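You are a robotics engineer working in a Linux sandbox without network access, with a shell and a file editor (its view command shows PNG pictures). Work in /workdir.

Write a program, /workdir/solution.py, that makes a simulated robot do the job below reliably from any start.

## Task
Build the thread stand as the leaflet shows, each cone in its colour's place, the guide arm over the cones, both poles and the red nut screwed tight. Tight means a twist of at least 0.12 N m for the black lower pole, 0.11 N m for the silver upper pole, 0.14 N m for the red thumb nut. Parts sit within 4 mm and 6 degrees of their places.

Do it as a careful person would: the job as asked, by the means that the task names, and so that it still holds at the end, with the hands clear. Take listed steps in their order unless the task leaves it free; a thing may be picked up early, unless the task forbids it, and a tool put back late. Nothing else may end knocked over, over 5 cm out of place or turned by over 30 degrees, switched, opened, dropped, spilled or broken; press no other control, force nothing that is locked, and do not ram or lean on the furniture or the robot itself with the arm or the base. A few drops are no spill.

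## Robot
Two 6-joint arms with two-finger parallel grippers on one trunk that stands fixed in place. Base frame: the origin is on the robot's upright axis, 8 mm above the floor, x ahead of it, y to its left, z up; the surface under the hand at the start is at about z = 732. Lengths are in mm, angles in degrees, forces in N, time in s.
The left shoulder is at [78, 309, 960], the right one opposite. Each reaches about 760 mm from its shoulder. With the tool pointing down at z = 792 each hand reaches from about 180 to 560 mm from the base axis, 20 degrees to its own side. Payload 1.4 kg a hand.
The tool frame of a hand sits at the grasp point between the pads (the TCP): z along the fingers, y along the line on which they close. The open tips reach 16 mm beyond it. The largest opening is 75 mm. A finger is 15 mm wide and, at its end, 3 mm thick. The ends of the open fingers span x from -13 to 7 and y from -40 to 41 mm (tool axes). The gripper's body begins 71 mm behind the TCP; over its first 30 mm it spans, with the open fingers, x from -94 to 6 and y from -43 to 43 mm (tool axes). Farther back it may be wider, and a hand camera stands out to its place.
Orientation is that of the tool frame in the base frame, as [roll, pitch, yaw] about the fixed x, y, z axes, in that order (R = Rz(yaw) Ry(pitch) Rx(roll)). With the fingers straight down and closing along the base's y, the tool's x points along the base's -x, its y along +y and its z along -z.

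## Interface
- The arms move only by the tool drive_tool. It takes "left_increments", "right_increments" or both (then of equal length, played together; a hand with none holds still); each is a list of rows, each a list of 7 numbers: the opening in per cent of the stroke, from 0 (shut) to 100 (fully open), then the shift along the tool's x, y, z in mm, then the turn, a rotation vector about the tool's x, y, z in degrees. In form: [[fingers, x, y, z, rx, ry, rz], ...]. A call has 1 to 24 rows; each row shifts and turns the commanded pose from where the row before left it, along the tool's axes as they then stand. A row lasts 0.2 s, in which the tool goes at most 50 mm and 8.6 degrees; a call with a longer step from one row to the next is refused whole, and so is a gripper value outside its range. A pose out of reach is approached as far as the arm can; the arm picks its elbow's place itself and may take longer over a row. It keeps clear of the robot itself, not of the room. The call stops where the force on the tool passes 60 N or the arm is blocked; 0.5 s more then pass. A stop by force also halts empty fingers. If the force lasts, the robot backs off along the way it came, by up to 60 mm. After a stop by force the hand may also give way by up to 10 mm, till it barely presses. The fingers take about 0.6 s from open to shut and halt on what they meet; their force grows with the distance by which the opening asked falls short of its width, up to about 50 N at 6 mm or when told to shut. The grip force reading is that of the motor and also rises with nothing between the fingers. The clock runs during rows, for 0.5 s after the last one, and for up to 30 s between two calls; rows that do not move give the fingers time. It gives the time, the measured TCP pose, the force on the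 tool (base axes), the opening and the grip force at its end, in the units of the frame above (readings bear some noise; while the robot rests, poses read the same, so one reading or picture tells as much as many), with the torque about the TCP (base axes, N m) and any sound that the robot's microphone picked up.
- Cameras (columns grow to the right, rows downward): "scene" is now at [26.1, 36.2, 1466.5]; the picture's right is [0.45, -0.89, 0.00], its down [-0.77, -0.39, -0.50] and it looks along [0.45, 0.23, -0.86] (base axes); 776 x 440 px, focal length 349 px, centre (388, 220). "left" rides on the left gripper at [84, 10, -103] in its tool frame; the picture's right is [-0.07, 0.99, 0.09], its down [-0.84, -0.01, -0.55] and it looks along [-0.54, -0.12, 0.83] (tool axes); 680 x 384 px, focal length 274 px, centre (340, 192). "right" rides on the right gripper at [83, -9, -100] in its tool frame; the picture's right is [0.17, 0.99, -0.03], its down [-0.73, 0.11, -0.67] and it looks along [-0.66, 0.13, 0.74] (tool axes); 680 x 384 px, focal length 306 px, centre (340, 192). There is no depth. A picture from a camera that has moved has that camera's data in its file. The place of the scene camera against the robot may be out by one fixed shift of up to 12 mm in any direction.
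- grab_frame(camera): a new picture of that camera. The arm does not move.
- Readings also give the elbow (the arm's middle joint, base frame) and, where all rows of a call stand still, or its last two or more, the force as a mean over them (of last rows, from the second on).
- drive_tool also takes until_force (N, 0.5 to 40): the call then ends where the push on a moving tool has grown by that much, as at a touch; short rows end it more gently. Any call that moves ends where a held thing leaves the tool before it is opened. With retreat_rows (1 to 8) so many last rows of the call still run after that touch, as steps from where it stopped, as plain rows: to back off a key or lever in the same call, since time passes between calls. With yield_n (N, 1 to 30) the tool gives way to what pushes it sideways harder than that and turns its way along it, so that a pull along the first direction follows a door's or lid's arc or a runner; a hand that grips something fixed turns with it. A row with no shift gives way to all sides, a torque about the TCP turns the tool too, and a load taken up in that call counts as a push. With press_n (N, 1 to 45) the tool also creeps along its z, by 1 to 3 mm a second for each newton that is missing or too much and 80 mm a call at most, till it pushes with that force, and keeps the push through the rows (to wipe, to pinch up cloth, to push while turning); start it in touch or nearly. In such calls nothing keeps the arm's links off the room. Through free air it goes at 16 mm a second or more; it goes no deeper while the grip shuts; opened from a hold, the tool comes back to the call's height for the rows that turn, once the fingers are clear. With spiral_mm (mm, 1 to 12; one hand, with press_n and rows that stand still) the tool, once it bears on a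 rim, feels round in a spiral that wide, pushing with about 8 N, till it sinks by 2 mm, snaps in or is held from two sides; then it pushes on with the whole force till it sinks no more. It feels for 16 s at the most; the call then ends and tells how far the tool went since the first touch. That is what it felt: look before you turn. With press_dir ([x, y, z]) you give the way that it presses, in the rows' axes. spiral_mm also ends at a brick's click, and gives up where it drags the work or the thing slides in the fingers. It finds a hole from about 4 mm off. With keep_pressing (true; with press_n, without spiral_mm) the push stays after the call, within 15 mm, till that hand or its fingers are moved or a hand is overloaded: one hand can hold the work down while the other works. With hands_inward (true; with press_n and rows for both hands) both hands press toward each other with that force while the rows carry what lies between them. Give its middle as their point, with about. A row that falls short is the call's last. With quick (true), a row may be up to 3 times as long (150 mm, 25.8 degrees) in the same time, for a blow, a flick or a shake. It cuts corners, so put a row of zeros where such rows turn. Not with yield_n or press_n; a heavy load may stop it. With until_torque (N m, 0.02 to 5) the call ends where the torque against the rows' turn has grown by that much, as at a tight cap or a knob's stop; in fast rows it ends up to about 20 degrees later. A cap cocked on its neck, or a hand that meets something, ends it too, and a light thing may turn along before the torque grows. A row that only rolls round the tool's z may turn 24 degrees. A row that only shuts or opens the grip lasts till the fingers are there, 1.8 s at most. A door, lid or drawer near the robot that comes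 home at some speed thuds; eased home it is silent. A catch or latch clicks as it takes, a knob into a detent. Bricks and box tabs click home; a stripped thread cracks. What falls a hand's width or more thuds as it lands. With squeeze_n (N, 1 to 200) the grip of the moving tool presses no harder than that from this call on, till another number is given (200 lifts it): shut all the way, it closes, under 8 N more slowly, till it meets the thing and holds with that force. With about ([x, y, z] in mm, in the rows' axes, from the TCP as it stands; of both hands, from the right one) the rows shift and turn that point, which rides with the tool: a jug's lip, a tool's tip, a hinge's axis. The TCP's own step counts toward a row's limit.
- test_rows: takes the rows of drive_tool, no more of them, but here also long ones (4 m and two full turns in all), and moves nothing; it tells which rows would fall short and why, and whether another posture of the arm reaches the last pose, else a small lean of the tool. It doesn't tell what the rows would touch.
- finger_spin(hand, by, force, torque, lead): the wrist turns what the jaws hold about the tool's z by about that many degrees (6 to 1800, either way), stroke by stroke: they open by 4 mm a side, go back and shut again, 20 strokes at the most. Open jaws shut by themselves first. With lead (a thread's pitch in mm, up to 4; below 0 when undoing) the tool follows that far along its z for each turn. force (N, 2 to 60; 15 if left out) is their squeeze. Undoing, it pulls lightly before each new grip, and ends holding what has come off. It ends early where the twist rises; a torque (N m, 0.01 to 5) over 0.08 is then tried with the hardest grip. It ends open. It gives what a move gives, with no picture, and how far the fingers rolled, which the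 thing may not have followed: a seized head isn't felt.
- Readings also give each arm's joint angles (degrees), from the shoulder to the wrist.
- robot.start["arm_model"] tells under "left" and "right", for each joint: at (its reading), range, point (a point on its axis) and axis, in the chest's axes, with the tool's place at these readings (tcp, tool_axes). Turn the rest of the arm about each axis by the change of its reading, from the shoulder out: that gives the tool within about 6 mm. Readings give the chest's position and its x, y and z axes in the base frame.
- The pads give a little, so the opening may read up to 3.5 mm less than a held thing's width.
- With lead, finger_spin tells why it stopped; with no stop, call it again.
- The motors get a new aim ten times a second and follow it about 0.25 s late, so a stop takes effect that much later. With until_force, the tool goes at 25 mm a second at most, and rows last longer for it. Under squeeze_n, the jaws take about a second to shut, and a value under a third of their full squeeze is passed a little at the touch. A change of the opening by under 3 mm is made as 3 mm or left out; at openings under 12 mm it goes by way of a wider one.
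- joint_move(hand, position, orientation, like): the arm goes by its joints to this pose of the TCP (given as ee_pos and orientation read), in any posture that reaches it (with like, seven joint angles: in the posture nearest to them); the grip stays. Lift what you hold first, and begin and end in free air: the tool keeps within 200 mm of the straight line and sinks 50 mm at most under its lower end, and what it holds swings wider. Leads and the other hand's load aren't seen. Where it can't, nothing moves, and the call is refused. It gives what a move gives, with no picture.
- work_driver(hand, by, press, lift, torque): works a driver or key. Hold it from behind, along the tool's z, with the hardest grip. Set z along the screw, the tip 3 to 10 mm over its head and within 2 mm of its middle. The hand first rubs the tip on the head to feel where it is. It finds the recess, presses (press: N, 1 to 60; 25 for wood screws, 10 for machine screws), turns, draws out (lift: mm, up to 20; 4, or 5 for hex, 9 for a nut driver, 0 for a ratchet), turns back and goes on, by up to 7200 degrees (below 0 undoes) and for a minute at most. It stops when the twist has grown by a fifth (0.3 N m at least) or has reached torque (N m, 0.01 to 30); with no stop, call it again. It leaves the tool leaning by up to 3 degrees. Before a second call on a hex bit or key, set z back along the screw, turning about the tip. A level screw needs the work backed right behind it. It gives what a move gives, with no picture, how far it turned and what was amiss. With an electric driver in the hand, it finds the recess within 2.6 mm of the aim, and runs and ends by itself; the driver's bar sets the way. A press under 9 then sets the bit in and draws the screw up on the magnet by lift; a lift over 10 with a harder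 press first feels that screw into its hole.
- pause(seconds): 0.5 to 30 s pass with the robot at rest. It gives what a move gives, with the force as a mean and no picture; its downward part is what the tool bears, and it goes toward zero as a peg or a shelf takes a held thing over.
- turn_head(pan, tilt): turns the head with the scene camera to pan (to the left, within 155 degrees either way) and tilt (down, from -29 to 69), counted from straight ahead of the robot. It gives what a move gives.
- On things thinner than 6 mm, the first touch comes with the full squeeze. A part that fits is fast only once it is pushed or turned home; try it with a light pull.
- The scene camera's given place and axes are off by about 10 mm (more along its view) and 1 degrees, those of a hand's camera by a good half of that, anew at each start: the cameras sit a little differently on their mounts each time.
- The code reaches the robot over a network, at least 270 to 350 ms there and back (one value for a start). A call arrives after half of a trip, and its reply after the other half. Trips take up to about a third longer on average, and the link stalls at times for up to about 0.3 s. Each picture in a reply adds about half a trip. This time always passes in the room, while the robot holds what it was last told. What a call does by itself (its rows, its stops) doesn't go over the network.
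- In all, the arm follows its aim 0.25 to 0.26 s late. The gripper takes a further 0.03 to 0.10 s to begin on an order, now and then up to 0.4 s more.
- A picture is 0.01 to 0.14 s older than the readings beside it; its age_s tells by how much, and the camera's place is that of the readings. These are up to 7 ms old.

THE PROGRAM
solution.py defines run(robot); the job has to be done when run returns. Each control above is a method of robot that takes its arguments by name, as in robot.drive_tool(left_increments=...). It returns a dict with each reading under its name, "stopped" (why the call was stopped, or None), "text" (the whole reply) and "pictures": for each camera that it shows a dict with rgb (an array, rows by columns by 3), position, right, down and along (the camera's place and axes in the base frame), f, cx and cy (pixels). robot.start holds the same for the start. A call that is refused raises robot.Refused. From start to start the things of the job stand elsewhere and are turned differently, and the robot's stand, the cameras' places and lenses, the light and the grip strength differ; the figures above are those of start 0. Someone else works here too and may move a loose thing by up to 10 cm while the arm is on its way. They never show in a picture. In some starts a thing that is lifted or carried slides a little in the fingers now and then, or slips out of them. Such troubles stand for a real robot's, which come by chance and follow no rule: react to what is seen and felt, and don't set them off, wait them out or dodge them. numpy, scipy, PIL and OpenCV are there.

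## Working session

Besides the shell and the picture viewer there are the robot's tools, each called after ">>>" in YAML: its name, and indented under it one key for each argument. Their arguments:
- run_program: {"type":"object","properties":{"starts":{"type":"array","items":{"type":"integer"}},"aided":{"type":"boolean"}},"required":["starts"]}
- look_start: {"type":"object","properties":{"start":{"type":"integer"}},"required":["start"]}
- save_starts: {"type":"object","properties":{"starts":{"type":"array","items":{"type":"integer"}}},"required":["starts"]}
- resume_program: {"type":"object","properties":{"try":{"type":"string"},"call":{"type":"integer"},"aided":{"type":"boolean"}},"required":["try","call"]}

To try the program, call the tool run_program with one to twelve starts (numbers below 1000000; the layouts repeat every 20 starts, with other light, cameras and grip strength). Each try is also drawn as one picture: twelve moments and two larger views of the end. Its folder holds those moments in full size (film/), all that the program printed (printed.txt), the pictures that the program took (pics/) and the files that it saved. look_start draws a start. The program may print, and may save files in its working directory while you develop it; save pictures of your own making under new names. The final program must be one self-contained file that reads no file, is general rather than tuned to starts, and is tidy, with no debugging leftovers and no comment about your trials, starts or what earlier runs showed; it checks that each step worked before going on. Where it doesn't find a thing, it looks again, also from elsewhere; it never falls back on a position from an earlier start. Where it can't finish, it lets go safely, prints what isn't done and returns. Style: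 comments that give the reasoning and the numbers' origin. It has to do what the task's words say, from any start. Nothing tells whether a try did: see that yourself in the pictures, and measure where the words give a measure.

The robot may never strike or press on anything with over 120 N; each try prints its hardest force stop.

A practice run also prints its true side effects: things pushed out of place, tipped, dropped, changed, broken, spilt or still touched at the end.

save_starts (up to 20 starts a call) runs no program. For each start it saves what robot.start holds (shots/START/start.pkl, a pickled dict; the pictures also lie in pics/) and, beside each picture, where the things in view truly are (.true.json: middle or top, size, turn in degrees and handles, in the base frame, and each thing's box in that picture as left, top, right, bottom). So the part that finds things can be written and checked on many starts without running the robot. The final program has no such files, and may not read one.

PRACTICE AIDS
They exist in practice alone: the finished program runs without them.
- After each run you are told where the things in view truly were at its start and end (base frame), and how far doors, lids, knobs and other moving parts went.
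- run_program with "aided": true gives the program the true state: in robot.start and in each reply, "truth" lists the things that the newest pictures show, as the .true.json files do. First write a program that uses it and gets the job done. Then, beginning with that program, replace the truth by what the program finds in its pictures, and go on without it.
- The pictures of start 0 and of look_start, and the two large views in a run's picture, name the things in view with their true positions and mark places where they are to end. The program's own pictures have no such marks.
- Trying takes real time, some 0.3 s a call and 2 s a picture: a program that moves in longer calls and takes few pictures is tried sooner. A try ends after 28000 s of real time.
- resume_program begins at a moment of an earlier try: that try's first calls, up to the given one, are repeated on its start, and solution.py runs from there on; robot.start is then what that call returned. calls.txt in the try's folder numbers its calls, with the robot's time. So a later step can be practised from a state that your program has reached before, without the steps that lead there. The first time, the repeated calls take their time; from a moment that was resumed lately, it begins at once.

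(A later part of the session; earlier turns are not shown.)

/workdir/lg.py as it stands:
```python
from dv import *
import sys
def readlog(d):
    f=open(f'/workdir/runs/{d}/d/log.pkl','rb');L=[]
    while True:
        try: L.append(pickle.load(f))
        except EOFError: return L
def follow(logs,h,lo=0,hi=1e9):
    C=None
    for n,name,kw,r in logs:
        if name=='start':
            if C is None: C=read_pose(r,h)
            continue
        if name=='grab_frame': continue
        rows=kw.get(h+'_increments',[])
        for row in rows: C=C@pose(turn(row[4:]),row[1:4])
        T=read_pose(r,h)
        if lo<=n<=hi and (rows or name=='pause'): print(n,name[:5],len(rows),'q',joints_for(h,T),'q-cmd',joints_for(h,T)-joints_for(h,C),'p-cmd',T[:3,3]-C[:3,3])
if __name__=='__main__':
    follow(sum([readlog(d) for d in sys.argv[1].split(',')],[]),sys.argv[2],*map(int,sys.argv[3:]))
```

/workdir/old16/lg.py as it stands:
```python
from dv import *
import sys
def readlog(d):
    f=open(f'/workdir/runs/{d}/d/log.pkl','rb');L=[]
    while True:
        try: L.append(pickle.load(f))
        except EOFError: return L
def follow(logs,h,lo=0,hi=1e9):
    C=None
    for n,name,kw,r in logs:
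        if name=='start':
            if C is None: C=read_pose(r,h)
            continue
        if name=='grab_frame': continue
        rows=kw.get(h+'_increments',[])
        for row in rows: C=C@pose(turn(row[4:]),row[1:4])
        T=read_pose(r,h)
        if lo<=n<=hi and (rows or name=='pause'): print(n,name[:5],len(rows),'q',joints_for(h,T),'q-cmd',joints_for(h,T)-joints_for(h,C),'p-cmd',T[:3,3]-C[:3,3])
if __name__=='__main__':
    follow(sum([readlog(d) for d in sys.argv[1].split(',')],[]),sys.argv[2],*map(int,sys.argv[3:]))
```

```bash
cd /workdir && python3 dl.py 032_start45 16 | cut -c1-1200
```

```text
450 4 fit_part lower pol : 70 lower pole [556 -181 762] 14 l h95 p60 True ; 89 DROP lower pole [620 150 102] ; 89 !! left None ; 100 examined lower pole 0.94 [547 162 771] (([546, 163, 771]), 90) False ; 100 lower pole [590 116 771] 110 l h95 p-42 True ; 126 rest [-0 0 -7.49] m 0 F [0.8, -0.7, 0.0] 15 ; 130 left [0 0 -7.37] m 0 F [-6.9, 5.4, -0.8] 34
450 6 fit_part spindle t : 226 spindle [501 -81 752] 1 l h60 p36 True ; 248 DROP spindle [520 -53 66] ; 248 !! left None ; 270 > stops so far: 1 | stopped in row 7 (left hand): the arm was blocked ; 272 rest [19 -4 17] m 1 F [-4.4, 0.5, 5.8] 6.2 ; 273 > stops so far: 1 ; 291 rest [8 0 15 ] m 0 F [-2.9, -3.8, 21] 6.2 ; 292 > stops so far: 1 ; 310 rest [7 2 12] m 0 F [1.4, -2.7, 23] 6.2 ; 311 > stops so far: 1 ; 314 !! spindle has turned in the fingers ; 315 > stops so far: 1 ; 330 spindle [346 -59 748] 26 l h60 p45 True ; 331 > stops so far: 1 ; 367 rest [9 0 3.66] m 0 F [1.3, -0.5, 3.6] 5.9 ; 368 > stops so far: 1
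450 7 fit_part spindle t : 410 > stops so far: 1 ; 413 spindle [494 -126 752] 4 l h60 p42 True ; 414 > stops so far: 1 ; 431 DROP spindle [582 -2 161] ; 431 !! left None ; 432 > stops so far: 1 ; 443 rod 0.72 ; 443 examined spindle 0.68 [480 47 748] (([485, 44, 746 ]), 95) True ; 443 spindle [488 -172 752] 5 l h60 p42 True ; 444 > stops so far: 1 ; 474 rest [-0 -0 -14] m 0 F [-2.7, 2.5, -1.4] 6.2 ; 475 > stops so far: 1 ; 477 left [0 -0 -14] m 0 F [5.5, -0.9, -2.0] 25
450 end t=1030 real 1006 : 478 > stops so far: 1 ; 481 !! no hand can bring a spindle to its seat ; 486 > stops so far: 1 ; 494 rod 0.44 ; 494 examined spindle 0.00 [577 63 747] 0 False ; 495 > stops so far: 1 ; 504 rod 0.60 ; 504 examined spindle 0.75 [591 71 748 ] (([607, 144, 759]), 91) True ; 504 !! no hand can bring a spindle to its seat ; 505 > stops so far: 1 ; 515 rod 0.85 ; 515 examined spindle 0.65 [399 962 748] (([393, 1002, 745]), 87) True ; 515 !! no hand can bring a spindle to its seat ; 516 > stops so far: 1 ; 525 rod 0.88 ; 525 examined spindle 0.61 [394 960 748] (([375, 996, 747]), 89) True
451 4 fit_part lower pol : 73 lower pole [425 -185 763] 4 l h95 p42 True ; 90 DROP lower pole [512 -63 55] ; 90 !! left None ; 103 examined lower pole 0.97 [530 -40 752] (([531, -39, 752]), 90) False ; 103 lower pole [494 -92 752] 304 r h30 p102 [[0 -0 0. ] [322 62 752]] ; 131 examined lower pole 0.99 [371 18 752] (([371, 17, 752]), 90) False ; 131 lower pole [323 61 752] 75 r h95 p66 True ; 157 rest [0 -0 -3.56] m 1 F [1.2, 1.7, -0.2] 16 ; 165 rest [-0 -2 -7.28] m 0 F [-0.8, -2.5, 0.6] 16 ; 169 left [-0 -2 -7 ] m 0 F [4.9, 4.3, -2.2] 35
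451 6 fit_part spindle t : 255 spindle [351 -191 752] 2 l h60 p36 True ; 271 DROP spindle [431 -120 69] ; 271 !! left None ; 283 rod 0.85 ; 283 examined spindle 0.73 [465 -86 748] (([466, -83, 743]), 89) True ; 283 spindle [355 -238 752] 4 l h60 p42 True ; 313 rest [0 -0 -14] m 0 F [-3.0, 1.7, 2.7] 6.4 ; 316 left [-0 -0 -14] m 1 F [4.1, -1.3, -0.7] 25
451 end t=1180 real 1172 : 319 spindle [359 -285 752] 9 l h60 p51 True ; 334 DROP spindle [584 -47 256] ; 334 !! left None ; 346 rod 0.70 ; 346 examined spindle 0.70 [467 -141 748] (([483 , -137, 725]), 61) True ; 346 !! no hand can bring a spindle to its seat ; 356 rod 0.72 ; 356 examined spindle 0.62 [467 -141 748] (([470 , -136, 756]), 93) True ; 360 rod 0.93 ; 360 examined spindle 0.77 [466 -138 748] (([483, -148, 725]), 41) True ; 360 spindle [480 -186 759] 201 l h85 p-60 [[-0 0 0. ] [409 6 748]] ; 398 rod 0.60 ; 398 examined spindle 0.57 [371 37 748] (([384, 29, 727]), 98) True ; 398 !! no hand can bring a spindle to its seat ; 408 rod 0.61 ; 408 examined spindle 0.68 [376 36 748] (([384, 28, 734]), 91) True
452 3 clear_site t=175 r : 71 aside eyelet [601 58 744] l h9.5 p36 [[0. 0. 1. ] [290 -20 744]] ; 75 forgot [('upper pole', [537, -102])] found 6 ; 77 forgot [('eyelet', [602, 58])] found 2 ; 77 !! eyelet is no longer where it was
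452 4 fit_part lower pol : 80 lower pole [541 -192 765 ] 10 r h95 p51 True ; 98 DROP lower pole [670 11 217] ; 98 !! right None ; 110 examined lower pole 0.99 [561 -10 752] (([551, -10, 752]), 90) False ; 110 lower pole [616 -10 752] 193 l h65 p-42 [[0. 0. 1. ] [350 360 744]] ; 141 examined lower pole 0.96 [350 354 810] (([350, 354, 809 ]), 0) False ; 141 lower pole [350 354 744 ] 1 l h95 p36 True ; 168 rest [0 0 -7.98] m 0 F [-6.0, 1.9, -0.4] 16 ; 172 left [0 -0 -7.97] m 0 F [5.7, -1.8, -1.0] 34
452 6 fit_part spindle t : 270 spindle [462 -83 752] 1 l h60 p36 True ; 290 DROP spindle [494 -1 74] ; 290 !! left None ; 303 rod 0.97 ; 303 examined spindle 0.56 [496 25 767] (([495, 25, 768 ]), 92) True ; 303 spindle [504 76 770] 199 r h85 p-84 [[-0 -0 0. ] [347 -1 748]] ; 338 rod 0.68 ; 338 examined spindle 0.73 [312 -41 748] (([308, -35, 748]), 93) True ; 338 spindle [457 -132 752] 2 l h60 p36 True ; 371 rest [-0 0 -15 ] m 0 F [-3.2, 2.2, 0.8] 6.7 ; 374 left [0 0 -15] m 1 F [5.4, -1.5, -1.1] 25
452 end t=1163 real 1270 : 377 spindle [453 -181 752] 7 l h60 p42 True ; 395 DROP spindle [537 15 128] ; 395 !! left None ; 406 rod 0.95 ; 406 examined spindle 0.71 [485 71 766] (([486, 72, 768 ]), 92) True ; 406 spindle [460 117 770 ] 375 l h25 p126 [[0 -0 0. ] [369 34 748]] ; 439 rod 0.76 ; 439 examined spindle 0.58 [413 1.46 748 ] (([415, -0.33, 748]), 93) True ; 439 !! no hand can bring a spindle to its seat ; 449 rod 0.94 ; 449 examined spindle 0.75 [351 848 798] (([387, 898, 751]), 90) True ; 457 rod 0.52 ; 457 examined spindle 0.68 [349 848 798 ] (([405, 898, 828]), 87) True ; 457 spindle [371 848 752] 236 l h25 p132 [[-0 -0 0. ] [347 -1 748]] ; 460 forgot [] found 0 ; 471 !! spindle slipped out of the fingers
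456 end t=457 real 546 c : 71 lower pole [480 -331 760] 1 r h95 p36 True ; 91 DROP lower pole [609 -282 152] ; 91 !! right None ; 102 examined lower pole 0.89 [848 -173 749] (([848, -165, 748]), 90) False ; 102 !! no hand can bring a lower pole to its seat ; 113 examined lower pole 0.93 [470 -86 748] (([472, -89, 745]), 90) True ; 113 !! no hand can bring a lower pole to its seat ; 123 examined lower pole 0.55 [241 -508 760] (([276, -521, 748]), 90) False ; 132 examined lower pole 0.82 [474 -27 748] (([479, 29, 748]), 90) False ; 132 !! no hand can bring a lower pole to its seat ; 143 examined lower pole 0.57 [847 -163 747] (([837, -161, 748]), 90) False ; 152 examined lower pole 0.73 [847 -163 748] (([842 , -153, 748]), 90) False ; 152 !! no hand can bring a lower pole to its seat ; 163 examined lower pole 0.56 [246 -517 748] (([218, -542, 748]), 90) False ; 177 examined lower pole 0.91 [845 -163 748] (([844, -162, 748]), 90) False ; 177 !! no hand can bring a lower pole to its seat
```

```bash
cd /workdir && sed -n '/^def note_changes/,$p' src/e_find.py | head -330
```

```text
def note_changes(world, view):
    """Mark what has turned up since the head's last picture in which no part was missing.
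    Shadows don't count: they are darker than before and have no sharp edges."""
    logs, square = np.log(view.smooth + 20), np.ones((3, 3), np.uint8)
    if world.backdrop is not None:
        before, bare, racked = world.backdrop
        steep = norm(cv2.morphologyEx(logs - before, cv2.MORPH_GRADIENT, square), axis=2)
        sharp = cv2.dilate((steep > 0.12 + 2 * np.median(steep)).astype(np.uint8), square)
        view.changed = bare & ((cv2.erode(sharp, square, iterations=2) > 0) | ((logs - before).min(2) > 0.1))
        for thing, home, pixels in racked:      # where nothing has changed, a spindle has dropped back into its hole
            if thing not in world.things and len(world.all("spindle")) < 3 and sharp[pixels].mean() < 0.4:
                world.add("spindle", world.one("rack"), home, lying(0.2, tilt=0.4))
    if all(len(world.all(kind)) == count for kind, count in KIT.items()):
        bare = ~paint(view, bodies_of([t for t in world.things if t.kind not in CARRIERS]), 2)
        racked = [(t, t.home, paint(view, bodies_of([t]))) for t in world.things if t.parent is world.one("rack")]
        world.backdrop = logs, bare, racked


def centre_contrast(world, view, tops):
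    """How clearly a centre's top shows at each of these points: a light disc (r = 15)
    with a dark hole (r = 4), lighter than most of what is around it."""
    tone = tones(world, view)
    hole, top, around = (sample(tone, view.project(tops[:, None] + ring(r, 0, 12))) for r in (0.8, 9.5, 19.5))
    top_light = np.percentile(top[..., 0], 20, axis=1)
    neutral = np.abs(np.median(top[..., 1:], axis=1)).max(1) < 0.12
    return neutral * np.min([top_light + 0.25, top_light - hole[..., 0].mean(1),
                             np.percentile(top[..., 0] - around[..., 0], 25, axis=1)], axis=0)


def colour_mask(world, view, kind):
    tone = tones(world, view)
    if kind in COLOURS:
        return cv2.inRange(tone, *COLOURS[kind]) > 0
    # White and steel have the table's hue, so they are told by their lightness against what is around.
    light = np.clip(tone[..., 0] * 100 + 180, 0, 255).astype(np.uint8)
    around = cv2.medianBlur(np.maximum(light, 150)[::3, ::3], 31)
    against = light - cv2.resize(around, tuple(view.size.tolist())).astype(float)
    if kind == "centre":
        return (against > 9) & (np.abs(tone[..., 1:]).max(2) < 0.09)
    return (np.abs(against) > 12) & (np.abs(tone[..., 1:]).max(2) < 0.4)


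def has_colour(world, view, thing):
    """Whether the picture has the thing's colour where the thing is believed to show."""
    if thing.kind == "centre" and thing.parent is world.table and tilt_of(thing.pose()) < 5:
        return centre_contrast(world, view, thing.point(ring(2, thing.shape.high[2], 6))).max() > 0.02
    P = thing.point(thing.shape.cloud[::len(thing.shape.cloud) // 300 + 1])
    uv = view.project(P)
    seen = view.inside(uv) & world.visible(P, view.camera.pose()[:3, 3], world.blockers(), thing)
    pixels = pixels_of(view, uv[seen])
    if not seen.any():
        return True
    if thing.kind in COLOURS:
        return colour_mask(world, view, thing.kind)[pixels].mean() > 0.3
    if thing.kind in STEEL and on_its_side(thing.pose()):       # its edges are faint there, but it gleams
        gleam = cv2.dilate(colour_mask(world, view, thing.kind).astype(np.uint8), np.ones((9, 9), np.uint8))
        return gleam[pixels].mean() > 0.3
    return thing.match > 0.25 and colour_mask(world, view, "lower pole")[pixels].mean() < 0.35


def resting_pose(kind, R, scale):
    """The pose of a part that is turned by R and rests with its middle over the origin."""
    shape = SHAPES[kind]
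    return pose(R, -scale * (level(R @ shape.middle) + Z * (shape.cloud @ R[2]).min()))


# How far a fallen part's axis is from upright, by its profile; an eyelet also rests on stem and rim.
FALLEN_TILTS = {"eyelet": (54, 90), "spindle": (90,), "lower pole": (90,), "upper pole": (90,), "centre": (100,),
                "nut": (90,), **{cone: (94,) for cone in CONES}}


def resting_turns(kind, fallen):
    """The ways a part can be turned as it rests on a level face."""
    if kind in CARRIERS:
        turns = [turn(Z * yaw) for yaw in range(0, 360, 6)]
    else:
        turns = [np.eye(3)]
        if fallen:
            turns += [turn(X * 180)] * (kind in ("eyelet", "nut", "centre"))
            turns += [turn(Z * yaw) @ turn(X * tilt)
                      for tilt in FALLEN_TILTS.get(kind, ()) for yaw in range(0, 360, 15)]
    return turns


def resting_place(world, view, kind, uv, height):
    """The point under a thing whose middle, height above its support, shows at uv."""
    for carrier in world.things if kind not in CARRIERS else ():
        if carrier.kind in CARRIERS and carrier.parent is world.table:
            top = CARRIERS[carrier.kind] * carrier.scale()
            P = view.on_plane(uv, world.table_z() + top + height) - Z * height
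            if carrier.shape.distance(apply(inv(carrier.pose()), [P - Z]) / carrier.scale())[0] < 1:
                return P
    return view.on_plane(uv, world.table_z() + height) - Z * height


def best_overlap(world, view, kind, mask, unknown, blob, turns):
    """The resting poses, moved to where their silhouettes cover a blob best: (overlap, pose)."""
    shape, scale, results = SHAPES[kind], world.belief.x[world.size][0], []
    left, top, width, height = blob
    middle = np.array([left + (width - 1) / 2, top + (height - 1) / 2])
    for rest in (resting_pose(kind, R, scale) for R in turns):
        lift = apply(rest, shape.middle * scale)[2]
        drawn = paint(view, [(shape, shifted(rest, resting_place(world, view, kind, middle, lift)), scale)])
        x, y, w, h = cv2.boundingRect(drawn.astype(np.uint8))
        if not w:
            continue
        # The silhouette with a border of three pixels, slid over the blob.
        inner = np.pad(drawn[y:y + h, x:x + w], 3).astype(np.float32)
        border = cv2.dilate(inner, np.ones((7, 7), np.uint8)) - inner
        slide = np.abs([width - w, height - h]) // 2 + np.array([w, h]) // 4 + 2
        size, at = tuple((2 * slide + [w + 6, h + 6]).tolist()), (x + (w - 1) / 2, y + (h - 1) / 2)
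        coloured, hidden = cv2.getRectSubPix(mask, size, at), cv2.getRectSubPix(unknown, size, at)
        covered, spilt, covered_up = (cv2.matchTemplate(a, b, cv2.TM_CCORR)
                                      for a, b in ((coloured, inner), (coloured, border), (hidden, inner)))
        overlap = covered / (inner.sum() - 0.8 * covered_up + spilt)
        _, best, _, where = cv2.minMaxLoc(overlap)
        uv = middle + (where - slide) * (best > 0)
        results.append((best, shifted(rest, resting_place(world, view, kind, uv, lift))))
    return sorted(results, key=lambda result: -result[0])


def overlaps_others(world, thing):
    P = thing.point(thing.shape.cloud[::3])
    return any(t is not thing and t.kind not in CARRIERS
               and t.shape.distance(apply(inv(t.pose()), P) / t.scale()).min() < -5 for t in world.things)


def guess_by_patches(world, view, kind, mask, unknown, fallen):
    """Poses whose silhouettes cover patches of a mask, the best first."""
    shape, eye, mask = SHAPES[kind], view.camera.pose()[:3, 3], mask & ~unknown
    joined = cv2.morphologyEx(mask.astype(np.uint8), cv2.MORPH_CLOSE, np.ones((3, 3), np.uint8))
    _, _, stats, middles = cv2.connectedComponentsWithStats(joined)
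    mask, unknown, guesses = mask.astype(np.float32), unknown.astype(np.float32), []
    for (*blob, area), middle in zip(stats[1:], middles[1:]):
        if area < 4:
            continue
        P = view.on_plane(middle, world.table_z() + shape.middle[2])
        across = 2 * shape.radius * view.f / norm(P - eye)
        if within_reach(world, P) and area > 0.02 * across ** 2 and 0.25 * across < max(blob[2:]) < 4 * across:
            guesses += best_overlap(world, view, kind, mask, unknown, blob, resting_turns(kind, fallen))[:1]
    last = world.missed.get(kind)       # a thing that is missed is most likely near where it was
    guesses.sort(key=lambda guess: (apart(guess[1], last[1])[0] / 800 if last else 0) - guess[0])
    return [T for overlap, T in guesses if overlap > (0.4 if kind in COLOURS else 0.2)]


def guess_centres(world, view, unknown):
    """Poses of upright centres, from dark dots that a light disc surrounds."""
    light = cv2.GaussianBlur(tones(world, view)[..., 0], (0, 0), 0.8)
    dots = (light == cv2.erode(light, np.ones((5, 5)))) & (light < cv2.blur(light, (15, 15)) + 0.02) & ~unknown
    height, guesses = SHAPES["centre"].high[2], []
    dots = np.argwhere(dots)[:30000, ::-1]
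    for floor in world.table_z() + np.array([0, FOOT_TOP]) if len(dots) else ():
        contrast = centre_contrast(world, view, view.on_plane(dots, floor + height))
        for i in np.flatnonzero(contrast > 0.05):
            place = resting_place(world, view, "centre", dots[i], height)
            if abs(place[2] - floor) < 6 and within_reach(world, place):
                guesses.append((contrast[i], pose(p=place)))
    return [T for _, T in sorted(guesses, key=lambda guess: -guess[0])]


def is_phantom(world, thing):
    middle = thing.point(thing.shape.middle)
    return any(kind == thing.kind and norm(middle - place) < 15 for kind, place in world.phantoms)


def plausible(world, view, thing):
    return has_colour(world, view, thing) and not overlaps_others(world, thing) and not is_phantom(world, thing)


def try_pose(world, view, kind, T, spread, ignore=None):
    """Add a thing to the world if the picture shows it about at T."""
    thing = world.add(kind, world.table, inv(world.table.pose()) @ T, spread)
    if world.fit(view, [thing], world.blockers(), lambda t: plausible(world, view, t), ignore):
        return thing
    world.forget(thing)
    return None


def trial(world, view, kind, T, spread, ignore=None):
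    """How well try_pose would match, and at which pose. Nothing is changed."""
    before = world.belief.x.copy(), world.belief.P.copy()
    thing = try_pose(world, view, kind, T, spread, ignore)
    result = (thing.support, thing.pose()) if thing else (0.0, T)
    if thing:
        world.forget(thing)
    world.belief.x, world.belief.P = before
    return result


def freedom(kind, T, shift, leaning=False):
    """The doubt in a guessed pose. A part that leans on an edge may be at any height and tilt."""
    spin = 4.0 * (kind in CARRIERS) + 10.0 * (5 < tilt_of(T) < 175)
    return lying(shift, spin, 6, 10) if leaning else lying(shift, spin)


def coverage(world, view, thing):
    """How well a thing's silhouette and its colour in the picture cover each other."""
    inner, mask = paint(view, bodies_of([thing])), colour_mask(world, view, thing.kind)
    return (inner & mask).sum() / (1 + (inner | mask & paint(view, bodies_of([thing]), 6)).sum())


def rod_merits(view, grey, P, radii):
    """How well a steel rod shows with its axis at each of many rows of points. It mirrors the room
    as stripes, so it is full of edges that run its way, whereas the rim of a board has only one."""
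    C, maps = view.camera.pose(), view.edge_maps()
    uv, across = view.project(P, C), np.cross(unit(P[:, -1] - P[:, 0]), unit(P.mean(1) - C[:3, 3]))
    side = view.project(P + unit(across)[:, None] * radii[:, None], C) - uv
    way = np.round(np.arctan2(*(uv[:, -1] - uv[:, 0]).T) / np.pi * -8).astype(int) % 8
    inside = np.array([maps[(way, *pixels_of(view, uv + k * side))] for k in np.linspace(-1, 1, 6)])
    outside = np.mean([maps[(way, *pixels_of(view, uv + k * (side + 4 * unit(side))))] for k in (-1, 1)], axis=0)
    merits = (inside.mean(0) + inside[[0, -1]].min(0) - outside) * grey[pixels_of(view, uv)]
    return merits.mean(0) * np.minimum(1, 1.6 * norm(across, axis=1))       # end on, it proves nothing


def likeliest_rod(world, shots, thing):
    """A fallen rod may lie or lean anyhow, so breed random poses near where it was sighted.
    Returns the merit (0.65 to 1.2 for a real one) and the pose of the best."""
    shape, scale, sighting, random = thing.shape, thing.scale(), thing.sighting, np.random.default_rng(0)
    heights = np.linspace(2, shape.high[2] - 2, 16)
    radii = scale * np.array([next(s.r0 for s in shape.solids if z < s.z1) for z in heights])
    others = bodies_of([t for t in world.things if t is not thing and t.kind not in CARRIERS])
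    greys = [~colour_mask(world, view, "rack") & ~paint(view, others, 2) for view, _ in shots]
    middles = thing.point(shape.middle) + random.normal(size=(20000, 3)) * 18
    axes = unit(random.normal(size=middles.shape) * (1, 1, 0.3))
    for width in (4, 2.5, 1.5, 1, 0.6, 0.3, 0):
        P = middles[:, None] + scale * axes[:, None] * (heights - shape.middle[2])[:, None]
        merits = np.mean([rod_merits(view, grey, P, radii) for (view, _), grey in zip(shots, greys)], axis=0)
        for carrier in world.all("foot") + world.all("rack"):
            merits *= carrier.shape.distance(apply(inv(carrier.pose()), middles) / scale) > 1.5
        if sighting is not None:
            merits *= 0.4 + 0.6 * np.minimum(sighting.changed[pixels_of(sighting, sighting.project(P))].mean(0) * 2, 1)
        best = np.repeat(np.argsort(-merits)[:30], 40)
        noise = width * random.normal(size=(3, len(best), 3)) * (np.arange(len(best)) % 40 > 0)[:, None]
        middles, axes = middles[best] + noise[0] + 3 * noise[1, :, :1] * axes[best], unit(axes[best] + noise[2] / 50)
    # A spindle's ends are alike. It is easier to right if the far one counts as its top.
    flip = thing.kind == "spindle" and axes[0] @ (unit(level(middles[0] - ROOTS[nearest_hand(middles[0])])) + Z) < 0
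    R = turn(swing(Z, -axes[0] if flip else axes[0]))
    return merits.max(), pose(R, middles[0] - R @ shape.middle * scale)


def likeliest_pose(world, shots, kind, guesses):
    """Of some (pose, whether it leans on something), the one that suits some (view, blockers) best
    once it is fitted to them. Returns the share of its edges that show, the pose, and whether it leans."""
    belief, scale, results = world.belief, world.belief.x[world.size][0], []
    before, shape = (belief.x, belief.P), SHAPES[kind]
    for T, leaning in guesses:
        belief.x, belief.P = before[0].copy(), np.zeros_like(before[1])
        spread = freedom(kind, T, 1 + shape.radius / 8, leaning) * (0.2 if kind in STEEL and leaning else 1)
        thing = world.add(kind, world.table, inv(world.table.pose()) @ T, spread)
        support = covered = 0.0
        for view, blockers in shots:
            thing.loosen(lying(0.3, height=0))
            world.fit(view, [thing], blockers + [(shape, inv(thing.pose()), scale, thing)])
            support += thing.support / len(shots)
            covered += coverage(world, view, thing) / len(shots)
        # The right face leads by 0.1 to 0.4. A leaning pose can mimic any other, so it has to do clearly better.
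        merit = support + covered - 0.12 * leaning + 0.04 * (tilt_of(T) < 5)
        results.append((merit, support, thing.pose(), leaning))
        world.forget(thing)
    belief.x, belief.P = before
    return max(results, key=lambda result: result[0], default=(0, 0, None, False))[1:]


def possible_poses(world, shots, thing):
    """The ways in which a part can rest about where it is believed to be, for likeliest_pose."""
    kind, T, view = thing.kind, thing.pose(), shots[0][0]
    if kind in STEEL:
        merit, fallen = likeliest_rod(world, shots, thing)
        debug(" rod %.2f" % merit)
        return [(fallen, True)] * int(merit > 0.5) + [(T, False)] * int(tilt_of(T) < 5)
    blob = cv2.boundingRect(paint(view, bodies_of([thing])).astype(np.uint8))
    mask = colour_mask(world, view, kind).astype(np.float32) * (kind in COLOURS)
    turns = [turn(Z * heading(T[:3, 0]))] if kind in CARRIERS else resting_turns(kind, True)
    return [(T, True)] + [(T, False) for _, T in best_overlap(world, view, kind, mask, 0 * mask, blob, turns)]


def find_by_change(world, view, kind):
    """White and steel have no colour of their own, so look for their shape in what has changed."""
    known = bodies_of([t for t in world.things if t.kind not in CARRIERS]) + world.robot_bodies()
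    unknown = paint(view, known, 2) | ~world.backdrop[1]
    for T in guess_by_patches(world, view, kind, view.changed, unknown, True):
        thing = world.add(kind, world.table, inv(world.table.pose()) @ T, freedom(kind, T, 3))
        if not is_phantom(world, thing):
            view.camera, thing.sighting = Still(view.camera), view
            return thing
        world.forget(thing)
    return None


def find_one(world, view, kind, fallen=False):
    """Look in a picture for one more thing of a kind; add it to the world if it is there."""
    vague = kind in CARRIERS or fallen and kind not in COLOURS
    others = [t for t in world.things if t.kind not in CARRIERS or vague or t.kind == "rack" and kind in CONES]
    unknown = paint(view, bodies_of(others) + world.robot_bodies(), 1)
    if kind == "centre" and not fallen:
        guesses = guess_centres(world, view, unknown)
    else:
        guesses = guess_by_patches(world, view, kind, colour_mask(world, view, kind), unknown, fallen)
    for T, leaning in itertools.product(guesses[:5], (False, True)[:1 + fallen]):
        # The rack's board is square, so its holes and block have to tell its front.
        spins = (0, 90, 180, 270) if kind == "rack" else (0,)
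        spin = min(spins, key=lambda spin: abs(wrap(heading(T[:3, 1]) + spin)))
        ray = view.camera.pose()[:3, 3] - T[:3, 3]
        T = shifted(T @ pose(turn(Z * spin)), 9 * leaning * unit(ray))
        thing = try_pose(world, view, kind, T, freedom(kind, T, 2 + 0.004 * norm(ray), leaning))
        if thing:
            return thing
    return None


def find_fallen(world, view, kind):
    """The same for a thing that may lie on any face."""
    if kind not in COLOURS and view.changed is not None:
        return find_by_change(world, view, kind) or "pole" in kind and find_on_rack(world, view, kind)
    return find_one(world, view, kind, fallen=True) or "pole" in kind and find_on_rack(world, view, kind)


def find_leaflet(world, view):
    """Slide the leaflet's pattern of ink and paper over the table behind the foot."""
    ink = on_leaflet([(-130, 232), (-150, 238), (-170, 240), (-185, 240), (135, 60), (150, 65), (172, 65), (185, 60),
                      (145, 35), (175, 35), (-55, 218), (40, 222), (70, 217), (150, 224), (180, 217), (-165, 128),
                      (-140, 122), (-70, 126), (-40, 120)])
    paper = on_leaflet([(u, v) for u in (-195, -95, 10, 95, 205) for v in (272, 95)]
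                       + [(60, 308), (120, 308), (190, 308), (-160, 205), (160, 18), (100, 45), (-110, 45),
                          (10, 45), (105, 150), (205, 150), (10, 150)])
    light = cv2.GaussianBlur(tones(world, view)[..., 0], (0, 0), 1.2)
    foot, C, guesses = world.one("foot").pose()[:3, 3], view.camera.pose(), []
    places = foot + np.array(list(itertools.product(range(40, 400, 7), range(-350, 550, 7), [0])))
    for yaw, size in itertools.product(range(-122, -57, 4), np.arange(0.76, 1.07, 0.05)):
        R = turn(Z * yaw)
```

```bash
cd /workdir && cat src/g_look.py
```

```text
# ----------------------------------------------------------------------------
# Looking around.
# ----------------------------------------------------------------------------
def watch(rig, hand, point, cost, reserved=()):
    """Bring a hand's camera to where it sees a point. cost(yaw, pitch, distance) ranks the
    viewpoints. Returns whether one could be reached."""
    world, arm = rig.world, rig.arms[hand]
    room, blockers = Room(world, hand, reserved=reserved), world.blockers([OTHER[hand]])
    options = itertools.product(heading(point - arm.root) + np.arange(-90, 91, 15), range(-30, 61, 15),
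                                (170, 210, 260, 320, 390, 470))
    routes = 0
    for option in sorted(options, key=lambda option: cost(*option)):
        T = rig.viewpoint(hand, point, *option)
        q, eye = arm.solve(T), (T @ world.cameras[hand].relative())[:3, 3]
        if joint_room(q) > 4 and q[2] > 42 and world.visible(point[None], eye, blockers)[0] and room.around(q) > 28:
            try:
                rig.go(hand, T)
                return True
            except NoWay:
                routes += 1
                if routes == 3:
                    break
    return False


def near(yaw, pitch, distance):
    """A cost for watch: how far a viewpoint is from this one."""
    return lambda y, p, d: abs(wrap(y - yaw)) + abs(p - pitch) + abs(d - distance) / 4


def face(rig, hand, thing, side, distance=230):
    """Bring a camera close to a thing, so many degrees aside of the arm's direction."""
    P = thing.point(thing.shape.cloud)
    top = level(P.mean(0)) + Z * (P[:, 2].max() + 3)
    return watch(rig, hand, top, near(heading(top - ROOTS[hand]) + side, 15, distance))


def look_at(rig, hand, thing, side, distance=230):
    """Whether a thing shows in a close picture."""
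    return face(rig, hand, thing, side, distance) and thing in rig.look(hand).found


def confirm(rig, hand, thing):
    """Look at a thing from other sides until it shows."""
    return any(thing in rig.world.things and look_at(rig, hand, thing, side) for side in (35, -35, 0))


def overlook(rig, pan=15):
    """A picture from the head, with all that it shows taken in. The arms and their shadows get out of the way first."""
    with suppress(Trouble):
        for hand in HANDS:
            rig.park(hand)
    if norm(np.subtract(rig.reply["head pan, tilt"], (pan, 57))) > 2:
        rig.call("turn_head", pan=pan, tilt=57)
    view = rig.picture("scene")
    if rig.world.unseen_height:
        find_table(rig.world, view)
    view.found = keep_up(rig.world, view)
    find_missing(rig.world, view)
    if pan == 15:
        note_changes(rig.world, view)
    return view


def examine(rig, thing):
    """From afar, a fallen part can't be told from a standing one, nor always from clutter.
    Take close pictures from three sides, and keep the pose that suits them best, if any does."""
    world, shots = rig.world, []
    hand = nearest_hand(thing.pose()[:3, 3])
    rig.park(OTHER[hand])
    for side in (35, -35, 0):
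        if face(rig, hand, thing, side, 210):
            view = rig.picture(hand)
            world.track(view)
            view.camera = Still(view.camera)
            shots.append((view, [blocker for blocker in world.blockers() if blocker[3] is not thing]))
    support, T, leaning = likeliest_pose(world, shots, thing.kind, shots and possible_poses(world, shots, thing))
    debug("examined", thing.kind, "%.2f" % support, thing.point(thing.shape.middle), support and (apply(T, thing.shape.middle), round(tilt_of(T))), leaning)
    if support < (0.48 if thing.kind in STEEL else 0.6):       # steel mirrors the table, which dims its edges
        world.dismiss(thing)
    else:
        thing.put(world.table, inv(world.table.pose()) @ T, 0.25 * freedom(thing.kind, T, 5, leaning))
        thing.steady = thing.examined = True


def loose_parts(world):
    return [t for t in world.things if t.parent is world.table and t.kind not in ("foot", "rack", "leaflet")]


def search_views(rig, kind):
    """Pictures of the whole table: from the head, then from the hands, first where the thing was missed."""
    world = rig.world
    for pan in (15, 15, 40, -15, 15):
        yield overlook(rig, pan)
    places = [world.missed[kind][1][:2, 3]] if kind in world.missed else []
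    for place in places + [(x, y) for y in (550, 300, 50, -50, -250) for x in (350, 580)]:
        point = np.array([*place, world.table_z() + 110])
        hand = nearest_hand(point)
        rig.park(OTHER[hand])
        if watch(rig, hand, point, near(heading(point - ROOTS[hand]), -15, 260)):
            yield rig.look(hand)


def look_for(rig, kind):
    """Search until all things of a kind are known for sure, standing or fallen, or all the table has been seen."""
    world, views, count = rig.world, search_views(rig, kind), KIT[kind]

    def doubtful():
        return [t for t in loose_parts(world) if t.kind == kind and not t.examined
                and (not t.steady or kind == "eyelet" or kind in world.missed)]

    while True:
        for thing in doubtful():
            examine(rig, thing)
        if len(world.all(kind)) >= count:
            return
        view = next(views, None)
        if view is None:
            world.phantoms.clear()      # one of them may have been real
            return
        if view.found and len(world.all(kind)) < count:
            find_fallen(world, view, kind)


def calibrate(rig, hand):
    """Show the arm's camera the known things from varied postures; that tells the arm's errors."""
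    world, root = rig.world, ROOTS[hand]
    foot = world.one("foot").pose()[:3, 3]
    own = [t.pose()[:3, 3] for t in world.things if t.kind in (CONES if hand == "left" else ("rack", "guide arm"))]
    own = np.mean(own or [foot], axis=0)
    matched = 0
    for share, yaw, pitch, distance in ((0.5, 0, -15, 280), (0.5, 30, 0, 280), (1, 0, 0, 210), (1, -30, -15, 210),
                                        (0, -45, 0, 210), (0, 0, 15, 210), (0, 45, 0, 210)):
        point = foot + share * (own - foot)
        if watch(rig, hand, point + Z * 110, near(heading(point - root) + yaw, pitch, distance)):
            view = rig.picture(hand)
            if rig.opening[hand] > 30 and world.fit_fingers(view, hand):
                rig.fingers(hand, 25)
                view = rig.picture(hand)
                world.fit_fingers(view, hand)
            matched += len(keep_up(world, view)) > 1
            if matched > 2:
                find_missing(world, view)
    rig.fingers(hand, STROKE)
    rig.park(hand)
    if matched < 4:
        raise Trouble("the %s camera's pictures don't agree with the head's" % hand)


def survey(rig):
    """Find the kit, learn the arms' errors and read the leaflet. Returns the cones from left to right."""
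    world = rig.world
    if not world.table_patches:
        view = world.view("scene", rig.robot.start["pictures"]["scene"])
        find_table(world, view)
        if find_one(world, view, "foot"):
            find_leaflet(world, view)       # it stands tall enough to be in an arm's way
    for hand in HANDS:
        rig.opening[hand] = STROKE
        rig.park(hand)
    for pan in (10, 35, -12):
        overlook(rig, pan)
    if not world.one("foot") or not world.one("leaflet"):
        raise Trouble("the foot or the leaflet doesn't show")
    for hand in HANDS:
        calibrate(rig, hand)
    world.unseen_height = 0.0
    orders = [read_colour_order(world, overlook(rig))]
    for hand, side in itertools.product(HANDS, (0, 30, -30)):
        if orders[-1] and orders.count(orders[-1]) > 1:
            break
        point = world.one("leaflet").point(on_leaflet([(0, 100)])[0] - 5 * Y)
        if watch(rig, hand, point, near(heading(point - ROOTS[hand]) + side, 30, 320)):
            view = rig.look(hand)
            if world.fit(view, [world.one("leaflet")], world.blockers()):
                orders.append(read_colour_order(world, view))
    else:
        raise Trouble("the cones' colours can't be read from the leaflet")
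    for kind in KIT:
        look_for(rig, kind)
    return orders[-1]
```

```bash
cd /workdir && cat src/i_skills.py
```

```text
# ----------------------------------------------------------------------------
# Taking, setting down, inserting and screwing.
# ----------------------------------------------------------------------------
def check_hold(rig, hand):
    """The pads give, so the opening reads up to 3.5 mm less than the part's width."""
    thing = rig.world.held(hand)
    if thing and rig.arms[hand].gap < GRIPS[thing.kind].width * 0.8 - 3.5:
        thing.put(rig.world.table, pose(p=level(thing.pose()[:3, 3])), np.zeros(6))
        rig.world.miss(thing)
        raise Trouble("the %s slipped out of the fingers" % thing.kind)


def reach_for(rig, hand, thing, tool):
    """Bring the open fingers round a part, looking at it on the way. tool() is the pose for it."""
    world, gap, planned = rig.world, GRIPS[thing.kind].gap, tool()
    rig.park(OTHER[hand])
    rig.fingers(hand, gap)
    if not thing.built:
        look_at(rig, hand, thing, 30, 260)
    for attempt in range(4):
        if thing not in world.things or apart(planned, tool())[0] > 20:
            raise Trouble("the %s is no longer where it was" % thing.kind)
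        aim = backed_off(tool())
        rig.go(hand, aim)
        view = rig.look(hand)
        if thing not in view.found and not attempt:
            if not confirm(rig, hand, thing) and thing in world.things and thing.parent is world.table:
                world.dismiss(thing)
        elif thing in world.things and apart(aim, backed_off(tool()))[0] < 4:
            break
    if thing not in world.things or Room(world, hand, [thing], True).along([backed_off(tool()), tool()], gap) < 1:
        raise Trouble("the way to the %s isn't free" % thing.kind)
    if rig.line(hand, between(backed_off(tool()), tool(), 0.3), tool(), step=5, until_force=30):
        raise Trouble("the hand met something beside the %s" % thing.kind)
    rig.look(hand)
    if thing not in world.things:
        raise Trouble("the %s is no longer where it was" % thing.kind)
    rig.settle(hand, tool(), 0.8, 0.9)


def grasp(rig, hand, thing):
    """Shut slowly at first; at full speed, the pad that arrives first flicks a light part aside."""
    grip = GRIPS[thing.kind]
    rig.fingers(hand, 0, squeeze_n=6)
    if grip.width < 12:     # so nearly shut, the gripper takes up a new squeeze only by way of a wider opening
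        rig.fingers(hand, 12, squeeze_n=grip.squeeze)
    rig.fingers(hand, 0, squeeze_n=grip.squeeze)


def take(rig, thing, carry):
    hold, grip = carry.hold, GRIPS[thing.kind]
    hand, arm, yaw = hold.hand, rig.arms[hold.hand], carry.source.ways[hold][1]

    def tool():
        stance = min(stances(thing.pose(), arm.root), key=lambda stance: abs(wrap(stance[0] - yaw)))
        return hold.tool(thing, thing.pose(), *stance)

    reach_for(rig, hand, thing, tool)
    if thing.kind == "spindle" and on_its_side(thing.pose()):       # so thin that the tips have to touch down
        rig.line(hand, shifted(tool(), -Z * 3), step=1.5, touching=True)
    grasp(rig, hand, thing)
    # The pads centre the part between them, and may square one that leans.
    local = inv(arm.pose()) @ thing.pose()
    askew = swing(local[:3, 2], local[:3, 2] * (1, 0, 1)) * (tilt_of(thing.pose()) > 5)
    local = turned(local, askew / 2, Z * (15 - hold.bite))
    local[1, 3] -= apply(local, (thing.axis + Z * hold.height) * thing.scale())[1]
    thing.put(arm, local, np.zeros(6))
    thing.loosen(thing.doubt(Z * 8, (0.5, 0.2, 0.5), np.add((0.6, 1.0, 0.6), norm(askew) / 2)))
    if abs(carry.source.ways[hold][2]) > FALLEN:
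        thing.loosen(thing.leeway())
    rig.holds[hand] = hold
    check_hold(rig, hand)
    stopped = rig.line(hand, shifted(arm.pose(), Z * grip.lift), step=7)
    check_hold(rig, hand)
    if stopped:
        raise Trouble("the %s doesn't come free" % thing.kind)


def over(thing, T, yaw, lean=0.0):
    """The tool pose that brings a held part to T. A round part may head any way, so the hand heads to yaw."""
    local = thing.relative()
    axis = local[:3, 2]
    across = unit(Y - axis * axis[1])
    R = turn(Z * yaw) @ turn(Y * lean) @ np.array([np.cross(across, axis), across, axis])
    if thing.kind == "guide arm":
        R = turn(Z * (heading(T[:3, 0]) - heading(R @ local[:3, 0]))) @ R
    mouth = thing.axis * thing.scale()
    return pose(R, apply(T, mouth) - R @ apply(local, mouth))


def let_go(rig, hand, parent, T):
    """Open the fingers and draw back; the part stays on parent, about at T."""
    thing = rig.world.held(hand)
    rig.relax(hand)
    rig.fingers(hand, GRIPS[thing.kind].gap)
    thing.put(parent, inv(parent.pose()) @ T, lying(0, thing.kind in CARRIERS or on_its_side(T)))
    thing.loosen(thing.leeway())
    withdraw(rig, hand)


def withdraw(rig, hand):
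    rig.line(hand, backed_off(rig.arms[hand].pose()), step=8)


def set_down(rig, hand, stop):
    """Put the held part on the table."""
    world, thing = rig.world, rig.world.held(hand)

    def aim(up):
        T = over(thing, stop.pose, *stop.ways[rig.holds[hand]][1:])
        lowest = apply(T, [*apply(thing.relative(), thing.shape.cloud * thing.scale()), *TIP_CORNERS])[:, 2].min()
        return shifted(T, Z * (world.table_z() + up - lowest))

    rig.go(hand, aim(25))
    rig.look(hand)
    rig.line(hand, aim(5), step=6)
    rig.settle(hand, aim(4), 2, 2)
    rig.line(hand, aim(-2.5), step=2, touching=True)
    check_hold(rig, hand)
    let_go(rig, hand, world.table, stop.pose)
    rig.look(hand)


ENTERED = 3.6       # mm; a part that is caught on the rim seems to sink by up to 3 mm, as the arm bends


def insert(rig, hand, seat, yaw):
    """Line the held part up over its seat, and lower it until it rests there. Returns the cameras that see it."""
    world, arm, thing = rig.world, rig.arms[hand], rig.world.held(hand)

    def aim(sunk, aside=0.0):
        return shifted(over(thing, seat.pose(thing, sunk), yaw), aside)

    def sunk():
        return (seat.entry() - thing.point(thing.axis))[2]

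    def lower(to, aside, step):
        rig.line(hand, aim(to, aside), step=step, touching=True, until_force=22)
        trace(rig, hand, "lower %.0f" % to, thing, seat)

    def stir(to, aside):
        """Circle and rock while pushing; that finds a mouth close by and frees a part that is cocked in it.
        A blocked hand creeps forward by about as much as it lacks in depth, so the aim swings back by that.
        It ends turning clockwise, so as not to undo a thread that has taken. The nut only turns that way,
        as it could take the pole along."""
        T, back, angles = aim(to, aside), ahead * np.clip(to - sunk(), 0, 5), np.arange(0, 1081, 60)
        spins = angles / 135 if thing.kind == "nut" else 4 * np.sin(angles * RAD)
        shifts = [turn(Z * a) @ X * 1.7 - back * np.sin(a * RAD / 6) for a in angles[:-1]] + [-back / 4]
        rig.line(hand, *[shifted(turned(T, -Z * spin, seat.entry()), shift) for spin, shift in zip(spins, shifts)],
                 step=3.5, touching=True)
        trace(rig, hand, "stir %.0f" % to, thing, seat)

    def enter(attempt):
        """A part that lands on the rim skates forward as the wrist bends, so aim short of the hole.
        Later attempts go round that aim, in case the pictures are a little off."""
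        aside = -ahead * (1.1 if attempt or thing.kind == "eyelet" else 0.6)
        aside += 0.45 * np.sqrt(max(attempt - 1, 0)) * turn(Z * 137.5 * attempt) @ ahead
        rig.line(hand, aim(-5, aside), step=5, until_force=22)
        rig.look(hand)
        rig.settle(hand, aim(-3, aside), 0.6)
        trace(rig, hand, "hover", thing, seat)
        lower(min(seat.free + 3, 6), aside, 2)
        if sunk() < ENTERED:
            stir(min(seat.free + 3, 6), aside)

    def push_home():
        """It follows a leaning spindle, which is where it should be at the bottom. The last stretch goes
        in steps, since a hand that is blocked far from its aim would shove the stand away."""
        aside, bottom = level(seat.on.point(seat.at - Z * seat.free) - seat.entry()), seat.free + 3.5
        if sunk() < seat.free - 30:
            lower(seat.free - 12, aside, 5)
            if sunk() > seat.free - 18:
                rig.aims.pop(hand, None)        # what it lacks here is sag, not pressure
        for to in (bottom - 18, bottom - 9, bottom):
            if to - sunk() < 15 and (to - sunk() > 4 or to == bottom):
                lower(to, aside - ahead, 3)
        if sunk() < seat.free - 1:
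            stir(min(bottom, sunk() + 8), aside)

    def beside():
        return norm(level(seat.entry() - thing.point(thing.axis)))

    def thread_holds():
        """A light pull tells whether the thread has taken; a long one would tip the stand."""
        before = sunk()
        rig.line(hand, shifted(arm.pose(), Z * 8), step=2, touching=True)
        look()
        trace(rig, hand, "pulled", thing, seat)
        holds = sunk() > max(before - 2, seat.free - 3) and beside() < 3
        rig.relax(hand)
        return holds

    def look():
        check_hold(rig, hand)
        return [t for camera in cameras for t in rig.look(camera).found]

    def across(y, p, d):
        return abs(abs(wrap(y - yaw)) - 90) / 2 + abs(p - 25) / 2 + d / 4

    rig.go(hand, aim(-18))
    if seat.on.kind == "spindle":
        seat.on.loosen(0.5 * seat.on.leeway()[:, 3:])       # it rocks in its hole
    # The hand's own camera can't tell how far out the part is; the other one, from the side, can.
    way = [body for T in (aim(seat.free), aim(seat.free / 2), backed_off(aim(seat.free)))
           for body in world.arm_bodies(hand, arm.solve(T), STROKE)]
    cameras, ahead, held = [hand], turn(Z * yaw) @ X, thing.relative()
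    if thing.kind not in CONES and watch(rig, OTHER[hand], seat.entry() + Z * 2, across, way):
        cameras.append(OTHER[hand])
    stuck = False
    for attempt in range(10):
        if attempt:
            follow_stand(world, rig.picture("scene"))
        if seat.on not in look() and seat.on.kind in CARRIERS and seat.on not in rig.look("scene").found:
            raise Trouble("the %s isn't where it was" % seat.on.kind)
        if apart(held, thing.relative())[1] > 18 and not stuck:
            raise Trouble("the %s has turned in the fingers" % thing.kind)
        if stuck:
            stir(min(seat.free + 3.5, sunk() + 6), 0)
        else:
            enter(attempt)
        if seat.free > 5 and sunk() > ENTERED:
            push_home()
        rig.relax(hand)
        if seat.on.kind == "guide arm":
            seat.on.loosen(0.1 * seat.on.leeway()[:, 5:])       # the poles twist a little under a push
        look()
        trace(rig, hand, "rest", thing, seat)
        # The nut hardly sinks, but the stud's chamfer centres it.
        short = 2.2 if thing.kind == "nut" and beside() < 1 else np.clip(0.6 * seat.free, 1.3, 3)
        near = beside() < np.clip(0.8 * seat.free, 2, 9)
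        if near and -short < sunk() - seat.free < 2.5 + 0.1 * seat.free:
            return cameras
        if thing.kind in THREADS and sunk() > seat.free - 3 and thread_holds():
            return cameras
        # One that sticks part way in is cocked; the new pictures tell how to straighten it.
        stuck = near and 2.2 < sunk() < seat.free and attempt % 3 < 2
        if not stuck or attempt == 9:
            rig.line(hand, shifted(arm.pose(), Z * (max(sunk(), 0) + 9)), step=5)
        if attempt % 2:
            thing.loosen(thing.leeway())        # it may have slid in the fingers
    raise Trouble("the %s doesn't find its seat" % thing.kind)


def leave(rig, hand, seat, cameras):
    """Let go of a part in its seat, and see that it stays there."""
    world, thing = rig.world, rig.world.held(hand)
    T = seat.pose(thing, seat.free)
    thing.built = True
    let_go(rig, hand, seat.on.root(), T)
    if seat.free > 10:      # it went down so far on its pin that it can't have come off
        rig.look(hand)
        trace(rig, hand, "left", thing, seat)
        return
    thing.loosen(lying(1.5, height=1))
    seen = [thing in rig.look(camera).found for camera in cameras]
    trace(rig, hand, "left", thing, seat)
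    if not any(seen) and not confirm(rig, hand, thing):
        world.forget(thing)
        raise Trouble("the %s doesn't show in its seat" % thing.kind)
    off = norm((thing.pose() - seat.pose(thing, seat.free))[:3, 3] * (1, 1, thing.kind not in THREADS))
    if off > max(2.8, seat.free - 1):
        thing.built = False
        raise Trouble("the %s sits beside its seat" % thing.kind)


def twist(rig, hand, thing, by, down=0.0, step=7.0, **options):
    """Turn the hand clockwise about a part's axis. Returns the torque against it at the end, in N m."""
    T, about, count = shifted(rig.arms[hand].pose(), -Z * down), thing.pose()[:3, 3], int(abs(by) / step) + 1
    rig.line(hand, *[turned(T, -Z * by * (i + 1) / count, about) for i in range(count)], touching=down > 0, **options)
    lever = rig.arms[hand].pose()[:3, 3] - about
    return rig.reply[hand + "_ft_torque"][2] + np.cross(lever / 1000, rig.reply[hand + "_force"])[2]


LEAD = 1.25         # mm a turn: the studs are M8
TIGHT = 0.2         # N m beyond the arm's friction: the task's 0.11 to 0.14, and room for the reading's error
DRAG = 1.3          # degrees by which tightening the nut takes the guide arm along


def screw(rig, thing, seat, short=-np.inf):
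    """Turn a part that sits on its thread until it is down and tight, or only until it is short mm from that."""
    follow_stand(rig.world, rig.picture("scene"))
    hold, first, last = plan_strokes(rig.world, thing)
    hand, arm, grip, friction = hold.hand, rig.arms[hold.hand], GRIPS[thing.kind], seat.friction
    debug("strokes", (hold, first, last))

    def tool():
        return hold.tool(thing, thing.pose(), first)

    def left_to_go():
        return seat.depth - (seat.entry() - thing.pose()[:3, 3])[2]

    def regrip(sunk):
        rig.relax(hand)
        rig.fingers(hand, grip.width + 13)
        twist(rig, hand, thing, wrap(yaw_of(arm.pose()) - first))
        thing.local = shifted(thing.local, -Z * np.clip(left_to_go(), 0, sunk))
        if stalls:
            follow_stand(rig.world, rig.picture("scene"))
        thing.loosen(lying(0, height=1.5 if stalls and left_to_go() > 1.5 else 0.3))
        rig.look(hand)
        rig.settle(hand, tool(), 1.2, 1.6)

    def tighten():
        """A stop on torque lets the arm spring back, which can undo the thread. So end with
        small steps that only go forward; the pads slip before anything can strip. Returns the twist reached."""
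        twists = []
        while len(twists) < 8 and (len(twists) < 2 or sorted(twists[-4:])[-2] < 1.4 * TIGHT):
            twists.append(twist(rig, hand, thing, 5) - np.median(friction))
        debug(" final", np.array(twists), left_to_go(), np.median(friction))
        return sorted(twists[-4:])[-2]

    reach_for(rig, hand, thing, tool)
    lead, stalls, idle, slips = LEAD * (first - last) / 360, 2 * (thing.twist is not None), 0, 0
    for stroke in range(int((max(left_to_go(), 0) + 6) / lead) + 12):
        if left_to_go() < short:
            break
        if not stroke:
            grasp(rig, hand, thing)
        down = (stalls > 1 or idle > 3) and left_to_go() < 2
        squeeze = min(grip.squeeze + 9 * (slips + down), HARD)
        if rig.fingers(hand, 0, squeeze_n=squeeze) < 0.8 * grip.width - 3.5:
            raise Trouble("the %s isn't between the fingers" % thing.kind)
        if down:
            # Poor pads slip on a thin pole before the reading is sure. The nut is twice as wide,
            # and the twist that it is given later passes through both poles.
            reached, slips = tighten(), slips + 1
            enough = TIGHT * (1.4 if squeeze < 50 else 1)
            if reached > enough or (slips > 3 and thing.kind != "nut" and left_to_go() < 1):
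                thing.twist, local = reached, inv(thing.parent.pose()) @ seat.pose(thing, seat.depth)
                thing.put(thing.parent, local, lying(0.2, 0, 0.3, 0.2))
                break
            stalls, idle = 1, 2
            regrip(0)
            continue
        # A light push lets the thread take. Toward its end go slower, or the late stop would drag the foot round.
        push, step = 3.0 * (stroke < 2 and left_to_go() > 2), 2.5 if stalls else 4.3 if left_to_go() < 1.3 else 7
        torque = twist(rig, hand, thing, first - last, push, step, until_torque=0.25)
        stalls = stalls + 1 if rig.reply["stopped"] or torque > np.median(friction) + TIGHT else 0
        debug(" stroke", stroke, "%.2f %.1f" % (torque, left_to_go()), thing.match, rig.reply["stopped"])
        idle += left_to_go() < 0.1
        if not stalls and left_to_go() > 1:
            friction.append(torque)
        regrip(lead)
    else:
        raise Trouble("the %s doesn't get tight" % thing.kind)
    rig.fingers(hand, grip.gap)
    withdraw(rig, hand)


def skew(rig, guide):
    """How far the guide arm's bar is turned from the row of cones. That shows best from above, to the head."""
    guide.parent.loosen(lying(0.2, 0.6, 0))
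    if not fit_swing(rig.world, overlook(rig), guide) and not confirm(rig, nearest_hand(guide.pose()[:3, 3]), guide):
        raise Trouble("the guide arm doesn't show over the cones")
    debug(" skew", wrap(heading(guide.relative()[:3, 0])))
    return wrap(heading(guide.relative()[:3, 0]))


def pinch(rig, guide, swing_by):
    """Swing the guide arm by shutting the fingers lightly where its bar or its spoke should be."""
    confirm(rig, nearest_hand(guide.pose()[:3, 3]), guide)
    hand, tool = plan_pinch(rig.world, guide, swing_by)
    rig.park(OTHER[hand])
    rig.fingers(hand, STROKE)
    rig.go(hand, backed_off(tool))
    rig.line(hand, tool, step=8)
    rig.look(hand)
    rig.settle(hand, tool, 0.5)
    for opening in (55, 40, 28, 0, 45):
        rig.fingers(hand, opening, squeeze_n=6)
    withdraw(rig, hand)


def square(rig, guide):
    """The guide arm swings freely until the nut is tight, so set it straight just before.
    At its ends, a degree makes 2 mm. A pinch is good to about that, so less is asked with each."""
    for allowed in (0.7, 0.8, 0.9, 1.0, 1.2, 1.4, 1.7, 2, 4):
        off = skew(rig, guide) - DRAG
        if abs(off) < allowed:
            return
        with suppress(NoWay):
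            pinch(rig, guide, -off)
    raise Trouble("the guide arm stays askew")
```

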